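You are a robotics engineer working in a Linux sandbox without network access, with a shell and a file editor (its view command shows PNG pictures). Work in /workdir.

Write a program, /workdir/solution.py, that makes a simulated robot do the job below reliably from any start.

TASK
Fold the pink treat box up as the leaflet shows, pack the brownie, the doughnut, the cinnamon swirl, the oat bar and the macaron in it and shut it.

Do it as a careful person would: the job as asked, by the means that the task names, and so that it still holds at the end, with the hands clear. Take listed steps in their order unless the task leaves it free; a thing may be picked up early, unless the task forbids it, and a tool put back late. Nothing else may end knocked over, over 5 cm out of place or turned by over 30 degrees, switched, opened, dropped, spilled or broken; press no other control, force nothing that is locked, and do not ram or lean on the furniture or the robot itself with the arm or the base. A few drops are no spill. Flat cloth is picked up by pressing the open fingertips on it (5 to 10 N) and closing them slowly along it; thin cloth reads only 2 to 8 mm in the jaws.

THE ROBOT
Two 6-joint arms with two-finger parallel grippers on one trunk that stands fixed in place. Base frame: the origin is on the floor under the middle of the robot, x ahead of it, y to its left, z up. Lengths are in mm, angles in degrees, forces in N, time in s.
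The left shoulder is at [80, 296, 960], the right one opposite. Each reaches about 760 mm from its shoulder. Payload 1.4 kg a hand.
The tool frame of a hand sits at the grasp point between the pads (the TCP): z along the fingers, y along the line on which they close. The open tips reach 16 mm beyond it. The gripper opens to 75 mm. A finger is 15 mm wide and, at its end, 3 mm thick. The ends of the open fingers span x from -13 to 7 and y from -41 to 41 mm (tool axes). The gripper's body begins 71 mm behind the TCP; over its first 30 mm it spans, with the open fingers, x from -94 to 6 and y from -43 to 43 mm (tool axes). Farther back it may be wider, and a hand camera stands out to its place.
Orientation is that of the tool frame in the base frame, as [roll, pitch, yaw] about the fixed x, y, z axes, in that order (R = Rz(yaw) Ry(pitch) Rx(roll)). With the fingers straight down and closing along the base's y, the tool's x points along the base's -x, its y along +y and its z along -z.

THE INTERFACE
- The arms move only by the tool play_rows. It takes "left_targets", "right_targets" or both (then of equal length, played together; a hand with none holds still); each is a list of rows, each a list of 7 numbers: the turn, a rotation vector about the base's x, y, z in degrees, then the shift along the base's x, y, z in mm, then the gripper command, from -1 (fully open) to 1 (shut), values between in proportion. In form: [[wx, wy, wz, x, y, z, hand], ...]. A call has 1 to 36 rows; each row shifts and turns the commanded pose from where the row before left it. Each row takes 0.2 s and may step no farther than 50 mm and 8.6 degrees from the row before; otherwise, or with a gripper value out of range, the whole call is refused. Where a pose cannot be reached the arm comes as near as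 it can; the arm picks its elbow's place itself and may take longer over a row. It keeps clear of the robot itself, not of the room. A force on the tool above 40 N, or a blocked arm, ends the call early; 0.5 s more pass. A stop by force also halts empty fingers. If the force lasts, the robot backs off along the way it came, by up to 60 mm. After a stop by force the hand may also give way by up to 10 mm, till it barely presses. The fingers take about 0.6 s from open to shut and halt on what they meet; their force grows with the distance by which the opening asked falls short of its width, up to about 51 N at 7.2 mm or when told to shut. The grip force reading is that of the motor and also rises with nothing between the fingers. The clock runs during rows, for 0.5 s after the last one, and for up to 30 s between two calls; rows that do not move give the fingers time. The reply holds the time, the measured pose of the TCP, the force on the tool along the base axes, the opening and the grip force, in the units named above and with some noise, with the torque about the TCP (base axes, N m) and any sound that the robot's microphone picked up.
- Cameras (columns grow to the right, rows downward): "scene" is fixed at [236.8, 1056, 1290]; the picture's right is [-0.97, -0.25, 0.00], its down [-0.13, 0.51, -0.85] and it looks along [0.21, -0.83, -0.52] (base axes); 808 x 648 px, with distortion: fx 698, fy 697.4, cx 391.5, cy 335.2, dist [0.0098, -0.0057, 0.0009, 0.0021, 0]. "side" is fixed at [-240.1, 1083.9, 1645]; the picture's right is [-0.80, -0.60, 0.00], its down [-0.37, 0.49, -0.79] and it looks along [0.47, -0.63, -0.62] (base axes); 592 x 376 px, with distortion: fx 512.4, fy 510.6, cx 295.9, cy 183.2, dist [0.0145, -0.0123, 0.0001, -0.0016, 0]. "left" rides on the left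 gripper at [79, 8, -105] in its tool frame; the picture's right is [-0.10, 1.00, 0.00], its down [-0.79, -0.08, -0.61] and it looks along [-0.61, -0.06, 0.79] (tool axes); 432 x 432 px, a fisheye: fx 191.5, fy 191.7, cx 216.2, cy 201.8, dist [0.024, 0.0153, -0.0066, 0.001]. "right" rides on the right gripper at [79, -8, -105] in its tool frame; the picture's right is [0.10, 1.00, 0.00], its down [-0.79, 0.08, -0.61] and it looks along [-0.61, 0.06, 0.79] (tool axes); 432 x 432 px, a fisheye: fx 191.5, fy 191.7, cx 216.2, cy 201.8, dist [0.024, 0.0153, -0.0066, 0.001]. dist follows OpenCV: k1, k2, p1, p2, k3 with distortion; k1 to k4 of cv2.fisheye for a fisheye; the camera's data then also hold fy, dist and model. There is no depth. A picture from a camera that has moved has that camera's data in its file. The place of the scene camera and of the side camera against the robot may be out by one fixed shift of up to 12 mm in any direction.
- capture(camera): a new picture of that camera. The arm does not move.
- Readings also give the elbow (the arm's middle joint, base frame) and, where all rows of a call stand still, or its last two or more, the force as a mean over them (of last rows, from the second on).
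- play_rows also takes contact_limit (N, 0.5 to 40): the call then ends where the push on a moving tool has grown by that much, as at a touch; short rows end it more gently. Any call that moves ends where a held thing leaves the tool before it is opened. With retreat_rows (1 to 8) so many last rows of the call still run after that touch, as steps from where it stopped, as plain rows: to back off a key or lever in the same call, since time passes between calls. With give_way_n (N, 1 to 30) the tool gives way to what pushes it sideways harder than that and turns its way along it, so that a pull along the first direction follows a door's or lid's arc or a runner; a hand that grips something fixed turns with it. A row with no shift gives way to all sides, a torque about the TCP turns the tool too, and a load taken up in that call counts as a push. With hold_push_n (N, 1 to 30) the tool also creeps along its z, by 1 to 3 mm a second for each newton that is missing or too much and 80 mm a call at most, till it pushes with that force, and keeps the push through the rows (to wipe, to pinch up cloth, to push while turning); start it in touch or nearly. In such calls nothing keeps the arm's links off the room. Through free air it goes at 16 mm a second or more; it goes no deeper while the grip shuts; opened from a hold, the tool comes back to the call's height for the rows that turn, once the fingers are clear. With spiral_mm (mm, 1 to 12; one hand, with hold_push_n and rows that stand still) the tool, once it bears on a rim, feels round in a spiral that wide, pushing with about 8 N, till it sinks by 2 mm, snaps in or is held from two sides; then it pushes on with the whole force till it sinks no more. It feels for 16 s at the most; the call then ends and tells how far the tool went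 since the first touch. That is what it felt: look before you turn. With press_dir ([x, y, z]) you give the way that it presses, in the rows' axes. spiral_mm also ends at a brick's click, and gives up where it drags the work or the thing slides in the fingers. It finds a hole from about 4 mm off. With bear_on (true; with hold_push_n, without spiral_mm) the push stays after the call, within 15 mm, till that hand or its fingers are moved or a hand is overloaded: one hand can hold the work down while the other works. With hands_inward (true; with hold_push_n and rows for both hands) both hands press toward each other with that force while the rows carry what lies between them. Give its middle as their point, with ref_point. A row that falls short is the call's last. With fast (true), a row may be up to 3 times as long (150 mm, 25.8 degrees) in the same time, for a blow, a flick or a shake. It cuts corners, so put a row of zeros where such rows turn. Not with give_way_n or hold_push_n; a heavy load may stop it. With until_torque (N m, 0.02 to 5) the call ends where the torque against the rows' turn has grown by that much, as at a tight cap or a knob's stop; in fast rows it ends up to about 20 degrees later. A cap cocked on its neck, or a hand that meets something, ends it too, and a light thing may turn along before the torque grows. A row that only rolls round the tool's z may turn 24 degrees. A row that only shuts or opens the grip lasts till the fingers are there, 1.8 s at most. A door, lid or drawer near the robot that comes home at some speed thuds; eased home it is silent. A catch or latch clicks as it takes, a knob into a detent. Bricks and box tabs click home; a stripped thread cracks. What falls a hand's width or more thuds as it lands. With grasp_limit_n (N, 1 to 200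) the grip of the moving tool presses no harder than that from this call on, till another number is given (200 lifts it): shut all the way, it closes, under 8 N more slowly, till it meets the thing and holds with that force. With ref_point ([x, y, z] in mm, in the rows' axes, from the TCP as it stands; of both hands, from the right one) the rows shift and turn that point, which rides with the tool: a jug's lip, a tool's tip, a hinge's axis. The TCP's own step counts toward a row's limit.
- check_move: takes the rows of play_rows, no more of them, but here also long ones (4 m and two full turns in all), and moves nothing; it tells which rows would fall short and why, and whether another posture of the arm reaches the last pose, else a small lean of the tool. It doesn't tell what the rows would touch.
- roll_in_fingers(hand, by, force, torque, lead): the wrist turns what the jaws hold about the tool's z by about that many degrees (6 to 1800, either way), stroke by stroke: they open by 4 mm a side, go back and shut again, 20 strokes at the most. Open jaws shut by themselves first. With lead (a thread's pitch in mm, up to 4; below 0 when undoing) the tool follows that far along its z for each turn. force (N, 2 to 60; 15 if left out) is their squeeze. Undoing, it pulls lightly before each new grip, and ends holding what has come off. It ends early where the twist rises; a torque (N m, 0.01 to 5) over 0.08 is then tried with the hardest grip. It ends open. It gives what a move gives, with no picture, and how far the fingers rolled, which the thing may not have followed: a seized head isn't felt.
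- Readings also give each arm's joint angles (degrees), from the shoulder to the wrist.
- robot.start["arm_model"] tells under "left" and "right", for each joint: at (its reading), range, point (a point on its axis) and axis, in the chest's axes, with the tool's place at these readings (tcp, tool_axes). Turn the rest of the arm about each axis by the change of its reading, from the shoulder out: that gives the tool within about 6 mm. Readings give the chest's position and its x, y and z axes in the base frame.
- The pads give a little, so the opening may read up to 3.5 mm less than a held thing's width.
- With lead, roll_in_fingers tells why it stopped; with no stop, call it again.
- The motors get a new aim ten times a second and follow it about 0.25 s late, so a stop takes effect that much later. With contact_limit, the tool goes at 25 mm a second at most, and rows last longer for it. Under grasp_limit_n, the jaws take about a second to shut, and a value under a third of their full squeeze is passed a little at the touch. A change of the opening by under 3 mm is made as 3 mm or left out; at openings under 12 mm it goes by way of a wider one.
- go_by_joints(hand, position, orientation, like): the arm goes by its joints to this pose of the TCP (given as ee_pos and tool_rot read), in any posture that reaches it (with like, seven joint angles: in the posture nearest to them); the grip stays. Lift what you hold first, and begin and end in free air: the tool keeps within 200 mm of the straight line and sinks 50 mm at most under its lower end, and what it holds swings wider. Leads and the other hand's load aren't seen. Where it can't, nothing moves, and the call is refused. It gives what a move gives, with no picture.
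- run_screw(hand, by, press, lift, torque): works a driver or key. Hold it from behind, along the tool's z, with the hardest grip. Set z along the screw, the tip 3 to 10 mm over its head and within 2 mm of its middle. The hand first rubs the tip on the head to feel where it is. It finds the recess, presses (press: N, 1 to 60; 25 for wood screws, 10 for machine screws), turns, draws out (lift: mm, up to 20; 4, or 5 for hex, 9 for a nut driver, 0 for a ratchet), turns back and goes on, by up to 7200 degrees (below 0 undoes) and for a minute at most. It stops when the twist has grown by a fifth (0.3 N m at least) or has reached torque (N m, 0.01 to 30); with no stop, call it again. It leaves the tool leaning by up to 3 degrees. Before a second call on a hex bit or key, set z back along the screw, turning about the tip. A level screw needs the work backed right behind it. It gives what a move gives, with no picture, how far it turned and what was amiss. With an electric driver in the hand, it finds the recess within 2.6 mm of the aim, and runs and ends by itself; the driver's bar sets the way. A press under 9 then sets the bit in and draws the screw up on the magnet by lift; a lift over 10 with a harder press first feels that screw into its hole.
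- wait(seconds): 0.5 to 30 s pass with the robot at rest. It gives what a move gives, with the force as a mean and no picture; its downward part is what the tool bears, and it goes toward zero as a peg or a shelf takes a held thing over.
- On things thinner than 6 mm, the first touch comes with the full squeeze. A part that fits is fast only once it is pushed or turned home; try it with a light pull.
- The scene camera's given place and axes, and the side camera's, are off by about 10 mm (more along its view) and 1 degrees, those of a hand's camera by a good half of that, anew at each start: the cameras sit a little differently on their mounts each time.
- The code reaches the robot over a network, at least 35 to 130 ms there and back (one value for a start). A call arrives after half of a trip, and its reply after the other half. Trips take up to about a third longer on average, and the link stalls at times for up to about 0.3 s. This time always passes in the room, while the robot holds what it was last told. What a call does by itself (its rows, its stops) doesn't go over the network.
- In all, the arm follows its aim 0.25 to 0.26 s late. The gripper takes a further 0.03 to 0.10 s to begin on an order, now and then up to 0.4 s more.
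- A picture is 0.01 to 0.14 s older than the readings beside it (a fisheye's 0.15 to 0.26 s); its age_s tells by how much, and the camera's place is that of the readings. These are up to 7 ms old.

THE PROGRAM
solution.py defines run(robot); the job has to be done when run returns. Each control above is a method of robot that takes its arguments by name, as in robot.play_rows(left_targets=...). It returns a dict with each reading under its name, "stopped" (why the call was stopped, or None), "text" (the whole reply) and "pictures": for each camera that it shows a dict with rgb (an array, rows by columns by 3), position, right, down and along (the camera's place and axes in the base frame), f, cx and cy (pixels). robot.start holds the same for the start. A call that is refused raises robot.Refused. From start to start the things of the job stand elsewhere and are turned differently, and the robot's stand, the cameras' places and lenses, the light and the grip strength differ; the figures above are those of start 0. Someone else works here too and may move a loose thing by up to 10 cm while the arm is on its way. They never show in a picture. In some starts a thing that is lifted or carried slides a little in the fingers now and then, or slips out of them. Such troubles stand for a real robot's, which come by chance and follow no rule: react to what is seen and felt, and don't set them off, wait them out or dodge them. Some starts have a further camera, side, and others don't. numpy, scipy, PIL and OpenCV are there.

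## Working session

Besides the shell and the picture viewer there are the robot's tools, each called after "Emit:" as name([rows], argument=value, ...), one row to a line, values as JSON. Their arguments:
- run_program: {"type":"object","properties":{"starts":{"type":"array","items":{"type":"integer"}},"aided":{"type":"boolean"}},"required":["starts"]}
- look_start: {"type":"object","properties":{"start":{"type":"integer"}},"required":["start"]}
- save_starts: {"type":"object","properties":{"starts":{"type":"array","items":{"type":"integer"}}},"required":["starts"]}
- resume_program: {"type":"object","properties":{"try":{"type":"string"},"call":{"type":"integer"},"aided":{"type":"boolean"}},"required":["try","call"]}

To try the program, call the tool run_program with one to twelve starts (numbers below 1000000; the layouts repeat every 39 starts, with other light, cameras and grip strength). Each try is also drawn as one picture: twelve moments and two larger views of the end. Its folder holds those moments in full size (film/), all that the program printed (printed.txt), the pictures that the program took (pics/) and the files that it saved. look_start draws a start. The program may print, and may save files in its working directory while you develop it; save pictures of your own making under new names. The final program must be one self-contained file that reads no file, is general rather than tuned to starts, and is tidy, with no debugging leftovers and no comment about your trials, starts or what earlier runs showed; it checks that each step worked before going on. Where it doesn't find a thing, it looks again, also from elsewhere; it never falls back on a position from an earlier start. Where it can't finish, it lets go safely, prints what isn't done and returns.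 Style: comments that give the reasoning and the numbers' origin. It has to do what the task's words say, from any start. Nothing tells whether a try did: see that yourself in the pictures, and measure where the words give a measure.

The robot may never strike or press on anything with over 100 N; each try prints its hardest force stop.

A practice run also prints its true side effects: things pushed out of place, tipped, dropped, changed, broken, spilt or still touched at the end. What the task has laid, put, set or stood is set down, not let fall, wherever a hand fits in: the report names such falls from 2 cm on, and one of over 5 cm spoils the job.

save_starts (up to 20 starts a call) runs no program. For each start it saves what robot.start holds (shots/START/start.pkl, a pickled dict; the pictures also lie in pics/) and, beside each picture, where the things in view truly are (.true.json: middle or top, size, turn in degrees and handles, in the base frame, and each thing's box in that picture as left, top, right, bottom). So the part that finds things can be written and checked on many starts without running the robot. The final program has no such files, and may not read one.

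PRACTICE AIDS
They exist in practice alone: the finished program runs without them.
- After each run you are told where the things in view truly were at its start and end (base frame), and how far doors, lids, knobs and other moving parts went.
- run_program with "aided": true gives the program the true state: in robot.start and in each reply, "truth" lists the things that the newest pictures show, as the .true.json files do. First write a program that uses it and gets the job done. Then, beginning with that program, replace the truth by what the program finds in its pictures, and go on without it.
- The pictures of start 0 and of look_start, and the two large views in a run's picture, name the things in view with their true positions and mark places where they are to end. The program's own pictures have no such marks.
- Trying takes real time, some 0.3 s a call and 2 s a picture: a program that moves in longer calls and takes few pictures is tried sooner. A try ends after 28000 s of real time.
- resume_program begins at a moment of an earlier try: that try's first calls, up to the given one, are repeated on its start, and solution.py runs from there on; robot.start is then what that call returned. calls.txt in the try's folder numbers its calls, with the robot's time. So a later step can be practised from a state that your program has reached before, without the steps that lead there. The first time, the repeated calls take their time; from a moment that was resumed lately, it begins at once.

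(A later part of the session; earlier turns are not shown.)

Emit:
resume_program(try="057_start33", call=124, aided=true)

```text
start 33: the program ran to its end; ended at 320 s after 26 calls; force stops 0; side effects: treat box inner is still touched; picture: runs/084_start33/film.png
truly, at the start (base frame, mm): pink treat box middle [400.0, 278.0, 741.0], turned 7.0 degrees; brownie middle [222.0, -67.0, 766.0], turned -76.0 degrees; pink treat box inside top [400.0, 280.0, 743.0], turned 7.0 degrees; doughnut middle [305.0, -51.0, 763.0], turned -80.0 degrees; cinnamon swirl middle [389.0, -36.0, 763.0], turned -40.0 degrees; oat bar middle [263.0, -164.0, 763.0], turned 7.0 degrees; macaron middle [381.0, -142.0, 764.0], turned -80.0 degrees; pink treat box left front ear middle [292.0, 158.0, 741.0], turned to -0.0 degrees (shut 90.0, open 0.0); pink treat box wall top middle [418.0, 143.0, 741.0], turned to -0.0 degrees (shut 90.0, open 0.0); pink treat box front wall middle [414.0, 173.0, 741.0], turned to -0.0 degrees (shut 90.0, open 0.0); pink treat box inner wall middle [421.0, 114.0, 741.0], turned to -0.0 degrees (shut 90.0, open 0.0); pink treat box left side middle [278.0, 262.0, 741.0], turned to 0.0 degrees (shut 90.0, open 0.0); serving board middle [313.0, -106.0, 746.0], turned -80.0 degrees; pink treat box right front ear middle [536.0, 189.0, 741.0], turned to -0.0 degrees (shut 90.0, open 0.0); pink treat box left back ear middle [265.0, 366.0, 741.0], turned to 0.0 degrees (shut 90.0, open 0.0); pink treat box back wall middle [387.0, 383.0, 741.0], turned to -0.0 degrees (shut 90.0, open 0.0)
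truly, at the end (base frame, mm): pink treat box middle [395.0, 367.0, 742.0], turned 0.0 degrees; brownie middle [222.0, -67.0, 766.0], turned -76.0 degrees; pink treat box inside top [395.0, 369.0, 743.0], turned 0.0 degrees; doughnut middle [305.0, -51.0, 763.0], turned -80.0 degrees; cinnamon swirl middle [389.0, -36.0, 763.0], turned -40.0 degrees; oat bar middle [263.0, -164.0, 763.0], turned 7.0 degrees; macaron middle [381.0, -142.0, 764.0], turned -80.0 degrees; pink treat box inner wall middle [394.0, 254.0, 749.0], turned to 155.1 degrees (shut 90.0, open 0.0); pink treat box wall top middle [394.0, 231.0, 742.0], turned to 12.1 degrees (shut 90.0, open 0.0); pink treat box front wall middle [394.0, 261.0, 741.0], turned to 0.2 degrees (shut 90.0, open 0.0); pink treat box left front ear middle [322.0, 289.0, 773.0], turned to 86.0 degrees (shut 90.0, open 0.0); pink treat box right front ear middle [467.0, 289.0, 773.0], turned to 86.0 degrees (shut 90.0, open 0.0); pink treat box left side middle [293.0, 367.0, 768.0], turned to 79.2 degrees (shut 90.0, open 0.0); pink treat box right side middle [496.0, 367.0, 768.0], turned to 79.7 degrees (shut 90.0, open 0.0); pink treat box left back ear middle [322.0, 445.0, 774.0], turned to 84.2 degrees (shut 90.0, open 0.0); pink treat box right back ear middle [467.0, 443.0, 774.0], turned to 88.1 degrees (shut 90.0, open 0.0)
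truly, parts that move: pink treat box left front ear turns from 90 (shut) to 0 (open) degrees: -0 at the start, -0.7 to 154.3 on the way, 86 at the end; pink treat box wall top turns from 90 (shut) to 0 (open) degrees: -0 at the start, -0.2 to 12.1 on the way, 12.1 at the end; pink treat box front wall turns from 90 (shut) to 0 (open) degrees: -0 at the start, -0.2 to 89.6 on the way, 0.2 at the end; pink treat box inner wall turns from 90 (shut) to 0 (open) degrees: -0 at the start, -0 to 155.2 on the way, 155.1 at the end; pink treat box left side turns from 90 (shut) to 0 (open) degrees: 0 at the start, 0 to 134.8 on the way, 79.2 at the end; pink treat box right front ear turns from 90 (shut) to 0 (open) degrees: -0 at the start, -2.3 to 153.9 on the way, 86 at the end; pink treat box left back ear turns from 90 (shut) to 0 (open) degrees: 0 at the start, -0.7 to 148.4 on the way, 84.2 at the end; pink treat box back wall turns from 90 (shut) to 0 (open) degrees: -0 at the start, -0.2 to 0.3 on the way, -0 at the end
```

```bash
cd /workdir && d=$(ls -d runs/* | tail -1); tail -3 $d/printed.txt; sed -E "s/ (LBE|RBE|BW)=-?[0-9]+//g" $d/log.txt
```

```text
start 33
294 arc 49: pin[30.6  1.9 59.5] out[58.3 59.4] F[0.6 1.6] g26.7/0.0 box 391,281,742,0,t0 FW=47 WT=2 IW=86 LFE=89 RFE=89 LS=79 RS=80
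295 arc 57: pin[22.   2.4 60.4] out[49.7 60.1] F[ 1.9 -0.9] g26.7/0.1 box 392,287,742,0,t0 FW=46 WT=2 IW=89 LFE=89 RFE=89 LS=79 RS=80
296 arc 66: pin[10.6  1.1 62.1] out[38.3 61.9] F[ 1.5 -0.5] g26.7/0.0 box 391,296,742,-1,t0 FW=46 WT=2 IW=90 LFE=89 RFE=89 LS=79 RS=80
298 arc 74: pin[ 1.6  1.4 62.9] out[29.3 62.5] F[0.5 0. ] g26.7/0.1 box 391,303,742,-1,t0 FW=47 WT=2 IW=91 LFE=89 RFE=89 LS=79 RS=80
299 arc 82: pin[-9.6  1.6 61.3] out[18.1 60.6] F[ 1.1 -0.1] g26.7/0.0 box 392,311,742,-1,t0 FW=47 WT=2 IW=97 LFE=89 RFE=89 LS=79 RS=80
300 arc 90: pin[-19.1   2.   59.9] out[ 8.6 59.2] F[1.9 1.6] g26.7/0.1 box 392,311,742,-1,t0 FW=54 WT=3 IW=104 LFE=89 RFE=89 LS=79 RS=80
14.450611470532035
302 press 57: pin[ 9.5  3.2 55.5] out[10.5 55.5] F[2.4 8.4] g0.0/18.8 box 392,316,742,-1,t0 FW=49 WT=4 IW=109 LFE=90 RFE=90 LS=79 RS=80
304 press 54: pin[12.4  3.1 53.4] out[13.4 53.4] F[ 4.8 15.1] g0.0/18.8 box 392,316,742,-1,t0 FW=46 WT=4 IW=110 LFE=86 RFE=85 LS=80 RS=80
306 press 51: pin[18.   3.4 49.8] out[19.  49.8] F[ 6.4 14.8] g0.0/18.6 box 392,316,742,-1,t0 FW=39 WT=4 IW=112 LFE=78 RFE=77 LS=82 RS=83
307 press 48: pin[ 5.7  4.4 42.1] out[ 6.7 42. ] F[1.7 3.4] g0.0/18.8 box 392,339,742,0,t0 FW=26 WT=4 IW=119 LFE=80 RFE=80 LS=81 RS=81
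309 press 45: pin[ 5.2  4.5 39.3] out[ 6.2 39.2] F[0.2 3.9] g0.0/18.1 box 392,339,742,0,t0 FW=25 WT=4 IW=124 LFE=83 RFE=83 LS=80 RS=81
310 wipe 40: pin[-15.6   6.   33.4] out[ 2.2 33.2] F[2.1 2.2] g16.8/0.0 box 394,359,742,0,t0 FW=23 WT=5 IW=135 LFE=86 RFE=86 LS=79 RS=80
312 wipe 35: pin[-15.5   6.   29.2] out[ 2.3 29. ] F[1.2 3.9] g16.8/0.1 box 394,359,742,0,t0 FW=21 WT=6 IW=142 LFE=86 RFE=86 LS=79 RS=80
314 wipe 30: pin[-12.1   6.   23.7] out[ 2.8 23.6] F[0.5 3.5] g13.9/0.0 box 394,360,742,0,t0 FW=13 WT=6 IW=144 LFE=86 RFE=86 LS=79 RS=80
315 wipe 25: pin[-12.1   6.   19.2] out[ 2.8 19.1] F[-0.2  2.4] g13.9/0.0 box 395,367,742,0,t0 WT=5 IW=135 LFE=86 RFE=86 LS=79 RS=80
317 wipe 20: pin[-10.7   5.8  14.5] out[ 1.  14.4] F[0.1 5.2] g10.7/0.1 box 395,367,742,0,t0 WT=5 IW=144 LFE=86 RFE=86 LS=79 RS=80
318 wipe 15: pin[-13.3   5.7   9.5] out[-1.5  9.2] F[-0.1  7.1] g10.9/0.2 box 395,367,742,0,t0 WT=7 IW=155 LFE=86 RFE=86 LS=79 RS=80
320 wipe 10: pin[-13.2   5.3   7.7] out[-1.3  7.4] F[-0.6 10.9] g10.9/0.1 box 395,367,742,0,t0 WT=12 IW=155 LFE=86 RFE=86 LS=79 RS=80
```

```bash
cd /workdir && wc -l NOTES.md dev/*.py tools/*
```

```text
    74 NOTES.md
    92 dev/bot.py
    40 dev/calib.py
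    30 dev/cam.py
    14 dev/exp_click.py
    98 dev/fold.py
   284 dev/fold2.py
   253 dev/fold3.py
    53 dev/kin.py
   136 dev/model.py
   178 dev/pack.py
    11 tools/chk.py
    27 tools/fitbody.py
    33 tools/fitguard.py
    12 tools/kq.py
     3 tools/last.sh
    21 tools/layouts.py
     2 tools/lg.sh
    18 tools/mont.py
    12 tools/table.py
    19 tools/top.py
  1410 total
```

```bash
cd /workdir && cat dev/kin.py dev/bot.py dev/cam.py
```

```text
import numpy as np
from scipy.spatial.transform import Rotation as Rot
np.set_printoptions(precision=1, suppress=True, linewidth=200)
V = lambda *a: np.array(a, float)
EX, EY, EZ = np.eye(3)
MOUNT = {'left': V(60, 300, 960), 'right': V(60, -300, 960)}
LO = V(-148, -88, 2, -88, -88, -118); HI = V(148, 118, 175, 88, 88, 118)
def unit(v): return v / np.linalg.norm(v)
def turn(axis, deg): return Rot.from_rotvec(unit(np.asarray(axis, float)) * np.radians(deg)).as_matrix()
def pose(R=np.eye(3), p=(0, 0, 0)):
    T = np.eye(4); T[:3, :3] = R; T[:3, 3] = p; return T
def inv(T): return pose(T[:3, :3].T, -T[:3, :3].T @ T[:3, 3])
def app(T, p): return np.asarray(p, float) @ T[:3, :3].T + T[:3, 3]
def rotvec(R): return np.degrees(Rot.from_matrix(R).as_rotvec())
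def ik(hand, T):
    x, z = T[:3, 0], T[:3, 2]
    w = T[:3, 3] - 166.3 * z - 44 * x - MOUNT[hand]
    az = np.arctan2(w[1], w[0])
    r = V(np.cos(az), np.sin(az), 0); n = V(-r[1], r[0], 0)
    side = np.arcsin(np.clip(z @ n, -1, 1))
    e3 = np.arctan2(z @ r, -z[2]) - np.pi / 2
    u, v = w @ r - 20 - 74 * np.cos(e3), w[2] - 74 * np.sin(e3)
    d = np.hypot(u, v)
    c = (d * d - 264 ** 2 - 252.2 ** 2) / (2 * 264 * 252.2)
    bend = np.arccos(np.clip(c, -1, 1))
    e1 = np.arctan2(v, u) + np.arctan2(252.2 * np.sin(bend), 264 + 252.2 * np.cos(bend))
    x0 = np.sin(e3) * r - np.cos(e3) * EZ
    roll = np.arctan2(np.cross(x0, x) @ z, x0 @ x)
    q2 = 90 - np.degrees(e1); q3 = np.degrees(bend) + 13.76
    q = V(np.degrees(az), q2, q3, 90 - np.degrees(e3) - q2 - q3, np.degrees(side), np.degrees(roll))
    margin = min((q - LO).min(), (HI - q).min(), (516.2 - d) / 2)
    return q, margin
def fk(hand, q):
    az = np.radians(q[0]); r = V(np.cos(az), np.sin(az), 0); n = V(-r[1], r[0], 0)
    dirn = lambda e: np.cos(np.radians(e)) * r + np.sin(np.radians(e)) * EZ
    s = MOUNT[hand] + 20 * r
    el = s + 264 * dirn(90 - q[1]); j4 = el + 252.2 * dirn(103.76 - q[1] - q[2])
    e3 = 90 - q[1] - q[2] - q[3]; w = j4 + 74 * dirn(e3)
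    z = np.cos(np.radians(q[4])) * dirn(e3) + np.sin(np.radians(q[4])) * n
    x = turn(z, q[5]) @ dirn(e3 - 90)
    return pose(np.c_[x, np.cross(z, x), z], w + 166.3 * z + 44 * x), [s, el, j4, w]
def canon(hand, j):
    j = np.array(j); s = -1 if hand == 'left' else 1
    return V(s * j[0], j[1], j[3], j[4], s * (90 - j[5]), s * j[6])
DOWN = np.diag([-1., 1, -1])
def ori(yaw=0, lean=0, toward=0):
    """fingers down, turned by yaw, then the fingers' direction leaned toward the azimuth `toward`"""
    t = np.radians(toward)
    return turn(V(np.sin(t), -np.cos(t), 0), lean) @ turn(EZ, yaw) @ DOWN
def jac(hand, q, point=(0, 0, 0)):
    """per degree of each joint: shift (mm) of a tool point and turn (deg)"""
    T = fk(hand, q)[0]; Ts = [fk(hand, q + .01 * e)[0] for e in np.eye(6)]
    return np.array([np.r_[app(U, point) - app(T, point), rotvec(U[:3, :3] @ T[:3, :3].T)] for U in Ts]).T * 100
from kin import *
import pickle, time
LOG = open('log.txt', 'w')
def log(*a): print(*a, file=LOG, flush=True)
SHORT = {'front wall':'FW','wall top':'WT','inner wall':'IW','left front ear':'LFE','right front ear':'RFE','left back ear':'LBE','right back ear':'RBE','left side':'LS','right side':'RS','back wall':'BW','lid':'LID','lid flap':'FL','left lid wing':'LW','right lid wing':'RW'}
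class Bot:
    def __init__(s, robot):
        s.robot = robot; s.truth = {}; s.pics = []; s.hist = []; s.take(robot.start)
        s.cmd = {h: s.meas(h) for h in MOUNT}
        s.grip = {h: 1 - 2 * min(75, s.r[h + '_finger_gap']) / 75 for h in MOUNT}
    def take(s, r):
        if 'left_ee_pos' in r: s.r = r
        for k, v in r.items():
            if not (k.startswith(('left_', 'right_', 'chest', 'stop')) or 'joints allow' in k or k in ('stopped', 'text', 'time', 'truth', 'pictures', 'arm_model', 'taken')): log('  !', k, ':', v)
        s.fresh = {t['name']: t for t in r.get('truth') or []}
        s.truth.update(s.fresh)
        return r
    def meas(s, h): return pose(Rot.from_euler('xyz', s.r[h + '_tool_rot'], degrees=True).as_matrix(), s.r[h + '_ee_pos'])
    def box(s):
        b = s.truth['pink treat box']; return pose(turn(EZ, b['yaw']), V(b['centre'][0], b['centre'][1], 740))
    def state(s):
        b = s.fresh.get('pink treat box')
        o = 'box %d,%d,%d,%d,t%d ' % (*b['centre'], b['yaw'], b['tilt']) if b else ''
        return o + ' '.join(f"{v}={s.fresh['pink treat box '+k]['now']:.0f}" for k, v in SHORT.items() if 'pink treat box ' + k in s.fresh and abs(s.fresh['pink treat box '+k]['now'])>.4)
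    def rep(s, tag, hands='lr'):
        o = f"{s.r['time']:.1f} {tag}: "
        for h in MOUNT:
            if h[0] in hands:
                m = s.meas(h)
                o += f"{h[0]} p{m[:3,3]} e{m[:3,3]-s.cmd[h][:3,3]} r{rotvec(m[:3,:3]@s.cmd[h][:3,:3].T)} F{np.array(s.r[h+'_ft_force'])} g{s.r[h+'_finger_gap']} | "
        log(o + s.state(), s.r['stopped'] or '', *[f'{k[:22]}:{str(v)[-75:]}' for k, v in s.r.items() if 'sound' in k or 'heard' in k])
    def cap(s, cam, tag=''):
        r = s.take(s.robot.capture(camera=cam)); p = dict(r['pictures'][cam])
        p.update(cam=cam, tag=tag, truth=dict(s.truth), fresh=list(s.fresh), meas={h: s.meas(h) for h in MOUNT}, cmd=dict(s.cmd), r={k: v for k, v in s.r.items() if k not in ('pictures', 'truth')})
        s.pics.append(p); return p
    def save(s): pickle.dump(s.pics, open('pics.pkl', 'wb')); pickle.dump(s.hist, open('hist.pkl', 'wb'))
    def path(s, way, step=25, dstep=7, **kw):
        """way: list of dicts hand -> pose or (pose, grip)"""
        hands = sorted({h for w in way for h in w}); rows = {h: [] for h in hands}
        for w in way:
            d = {}
            for h in hands:
                t = w.get(h, s.cmd[h])
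                if isinstance(t, tuple): t, s.grip[h] = t
                d[h] = t
            gap = lambda h: np.r_[rotvec(d[h][:3, :3] @ s.cmd[h][:3, :3].T), d[h][:3, 3] - s.cmd[h][:3, 3]]
            n = max(1, *[int(np.ceil(max(np.linalg.norm(gap(h)[:3]) / dstep, np.linalg.norm(gap(h)[3:]) / step))) for h in hands])
            for h in hands:
                for k in range(n, 0, -1):
                    x = np.round(gap(h) / k, 1)
                    s.cmd[h] = pose(Rot.from_rotvec(np.radians(x[:3])).as_matrix() @ s.cmd[h][:3, :3], s.cmd[h][:3, 3] + x[3:])
                    rows[h].append(list(map(float, np.r_[x, s.grip[h]])))
        for i in range(0, len(rows[hands[0]]), 36):
            r = s.take(s.robot.play_rows(**{h + '_targets': rows[h][i:i + 36] for h in hands}, **kw))
            s.hist.append(({h: s.meas(h) for h in MOUNT}, dict(s.cmd), {k: v for k, v in r.items() if 'ft_' in k}))
            if r['stopped'] or any(' hand ' in k for k in r):
                log('STOP', (r['stopped'] or '')[:80])
                for h in hands: s.cmd[h] = s.meas(h)
                if getattr(s,'strict',0): log(s.state()); s.cap('scene'); s.save(); raise SystemExit
                break
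        return r
    def go(s, h, T, grip=None, **kw): return s.path([{h: T if grip is None else (T, grip)}], **kw)
    def shift(s, h, d, grip=None, **kw): return s.go(h, pose(p=d) @ s.cmd[h], grip, **kw)

CAL = {3: {'left': V(-0.08,-0.44,0.43,-2.14,-1.3,1.99,-5.95,3.64,0.47,0.32,1.69,-0.89,0.22,-0.08,-0.04), 'right': V(-0.74,0.37,0.27,-0.33,-0.84,1.29,-8.47,6.68,-0.67,6.39,-3.74,-7.4,-0.18,0.31,0.44)},
 1: {'left': V(-0.26, -0.25, 0.41, -0.11, 1.04, -0.95, -0.53, -0.1, 0.51, 5.07, -1.57, -4.12, 0.1, -0.09, -0.05), 'right': V(0.9, -0.57, 0.94, -0.1, -1.55, 2.3, 4.01, -1.81, 4.27, 8.63, -5.97, 6.35, -0.63, -0.01, 0.16)},
 21: {'left': V(-.55,-.73,.26,-3.01,2.8,1.04,-13.4,-5.3,-3), 'right': V(.06,.54,.15,.09,-1.21,-3.74,0,3.1,1.3)}}
CAL[1]={'left':V(-0.29, -0.16, 0.25, 0.0, 1.06, -0.98, -0.48, -0.03, 0.41, 5.33, -1.4, -4.26, 0.05, -0.11, -0.08),'right':V(0.9, -0.6, 0.63, -0.38, -1.52, 2.24, 3.49, -4.17, -3.51, 6.82, -5.03, -0.53, 0.03, 0.0, 0.17)}
CAL[4]={'left':V(-0.45, -0.1, -0.22, -1.3, 1.3, -1.71, -7.56, 0.64, -0.12, -1.03, -3.6, 0.42, 0.06, 0.11, 0.11),'right':V(-0.78, 1.54, -1.43, 2.51, -0.25, -2.42, 3.69, -0.45, -2.16, -7.26, -1.07, -1.26, -0.22, -0.33, -0.27)}
CAL[33]={'left':V(-0.17, -0.33, 0.2, 0.72, -0.9, 1.57, 3.13, 2.09, -1.7, 0.66, -3.6, -2.79, -0.41, -0.39, -0.11),'right':V(-1.2, 1.34, -0.68, 1.27, 1.47, -1.76, 5.58, -1.87, -3.85, -3.11, 6.03, -6.93, 1.12, 0.17, -0.03)}
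TIP = V(0, 0, 16)
def at(R, p, tip=TIP): return pose(R, np.asarray(p, float) - R @ tip)
class CBot(Bot):
    """works in true poses"""
    def __init__(s, robot, off):
        Bot.__init__(s, robot); s.off = off
    def true(s, h, T): return pose(p=s.off[h][6:9]) @ fk(h, ik(h, T)[0] + s.off[h][:6])[0]
    def now(s, h): return s.true(h, s.meas(h))
    def aim(s, h): return s.true(h, s.cmd[h])
    def raw(s, h, T):
        q, m = ik(h, pose(p=-s.off[h][6:9]) @ T)
        if m < 0: log('UNREACH', h, q, m)
        return fk(h, q - s.off[h][:6])[0]
    def tpath(s, way, **kw):
        return s.path([{h: ((s.raw(h, t[0]), t[1]) if isinstance(t, tuple) else s.raw(h, t)) for h, t in w.items()} for w in way], **kw)
    def to(s, h, *Ts, grip=None, **kw): return s.tpath([{h: T if grip is None else (T, grip)} for T in Ts], **kw)
    def by(s, h, d, **kw): return s.to(h, pose(p=d) @ s.aim(h), **kw)
    def say(s, tag, h, B, tip=TIP):
        R = B[:3, :3].T
        log(f"{tag}: aim{app(inv(B)@s.aim(h),tip)} is{app(inv(B)@s.now(h),tip)} F{R@np.array(s.r.get(h+'_mean force',s.r[h+'_ft_force']))} g{s.r[h+'_finger_gap']}/{s.r[h+'_gripper_force']}N", s.state(), s.r['stopped'] or '', *[f'{k[:22]}:{str(v)[-75:]}' for k, v in s.r.items() if 'sound' in k or 'heard' in k])

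def G(mm): return float(np.clip(1 - 2 * mm / 75, -1, 1))
from kin import *
import cv2
def cam_pose(p):
    R = np.c_[p['right'], p['down'], p['along']]
    u, _, vt = np.linalg.svd(R)
    return pose(u @ vt, p['position'])
def project(p, P):
    """camera-frame points -> pixels"""
    P = np.asarray(P, float); x, y, z = P[..., 0], P[..., 1], P[..., 2]; k = p['dist']
    if p['model'] == 'fisheye':
        r = np.hypot(x, y) + 1e-9; t = np.arctan2(r, z); t2 = t * t
        s = t * (1 + t2 * (k[0] + t2 * (k[1] + t2 * (k[2] + t2 * k[3])))) / r
        a, b = x * s, y * s
    else:
        z = np.maximum(z, 1); x, y = x / z, y / z; r2 = np.minimum(x * x + y * y, 2)
        s = 1 + r2 * (k[0] + r2 * (k[1] + r2 * k[4]))
        a = x * s + 2 * k[2] * x * y + k[3] * (r2 + 2 * x * x); b = y * s + k[2] * (r2 + 2 * y * y) + 2 * k[3] * x * y
    return np.stack([p['cx'] + p['f'] * a, p['cy'] + p['fy'] * b], -1)
def rays(p, uv):
    uv = np.asarray(uv, float).reshape(-1, 1, 2); K = np.array([[p['f'], 0, p['cx']], [0, p['fy'], p['cy']], [0, 0, 1]])
    n = (cv2.fisheye.undistortPoints if p['model'] == 'fisheye' else cv2.undistortPoints)(uv, K, np.asarray(p['dist'], float))[:, 0]
    d = np.c_[n, np.ones(len(n))]; return d / np.linalg.norm(d, axis=1, keepdims=True)
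def rectify(p, CB, x0, x1, y0, y1, z, s=1.):
    """CB: frame -> camera. picture: x to the right, y up"""
    X, Y = np.meshgrid(np.arange(x0, x1, 1 / s), np.arange(y1, y0, -1 / s))
    uv = project(p, app(CB, np.stack([X, Y, X * 0 + z], -1))).astype(np.float32)
    return cv2.remap(p['rgb'], uv[..., 0], uv[..., 1], cv2.INTER_CUBIC)
def true_box(p):
    b = p['truth']['pink treat box']; return pose(turn(EZ, b['yaw']), V(b['centre'][0], b['centre'][1], 740))
def save(f, im): cv2.imwrite(f, np.ascontiguousarray(im[..., ::-1]) if im.ndim == 3 else im)
```

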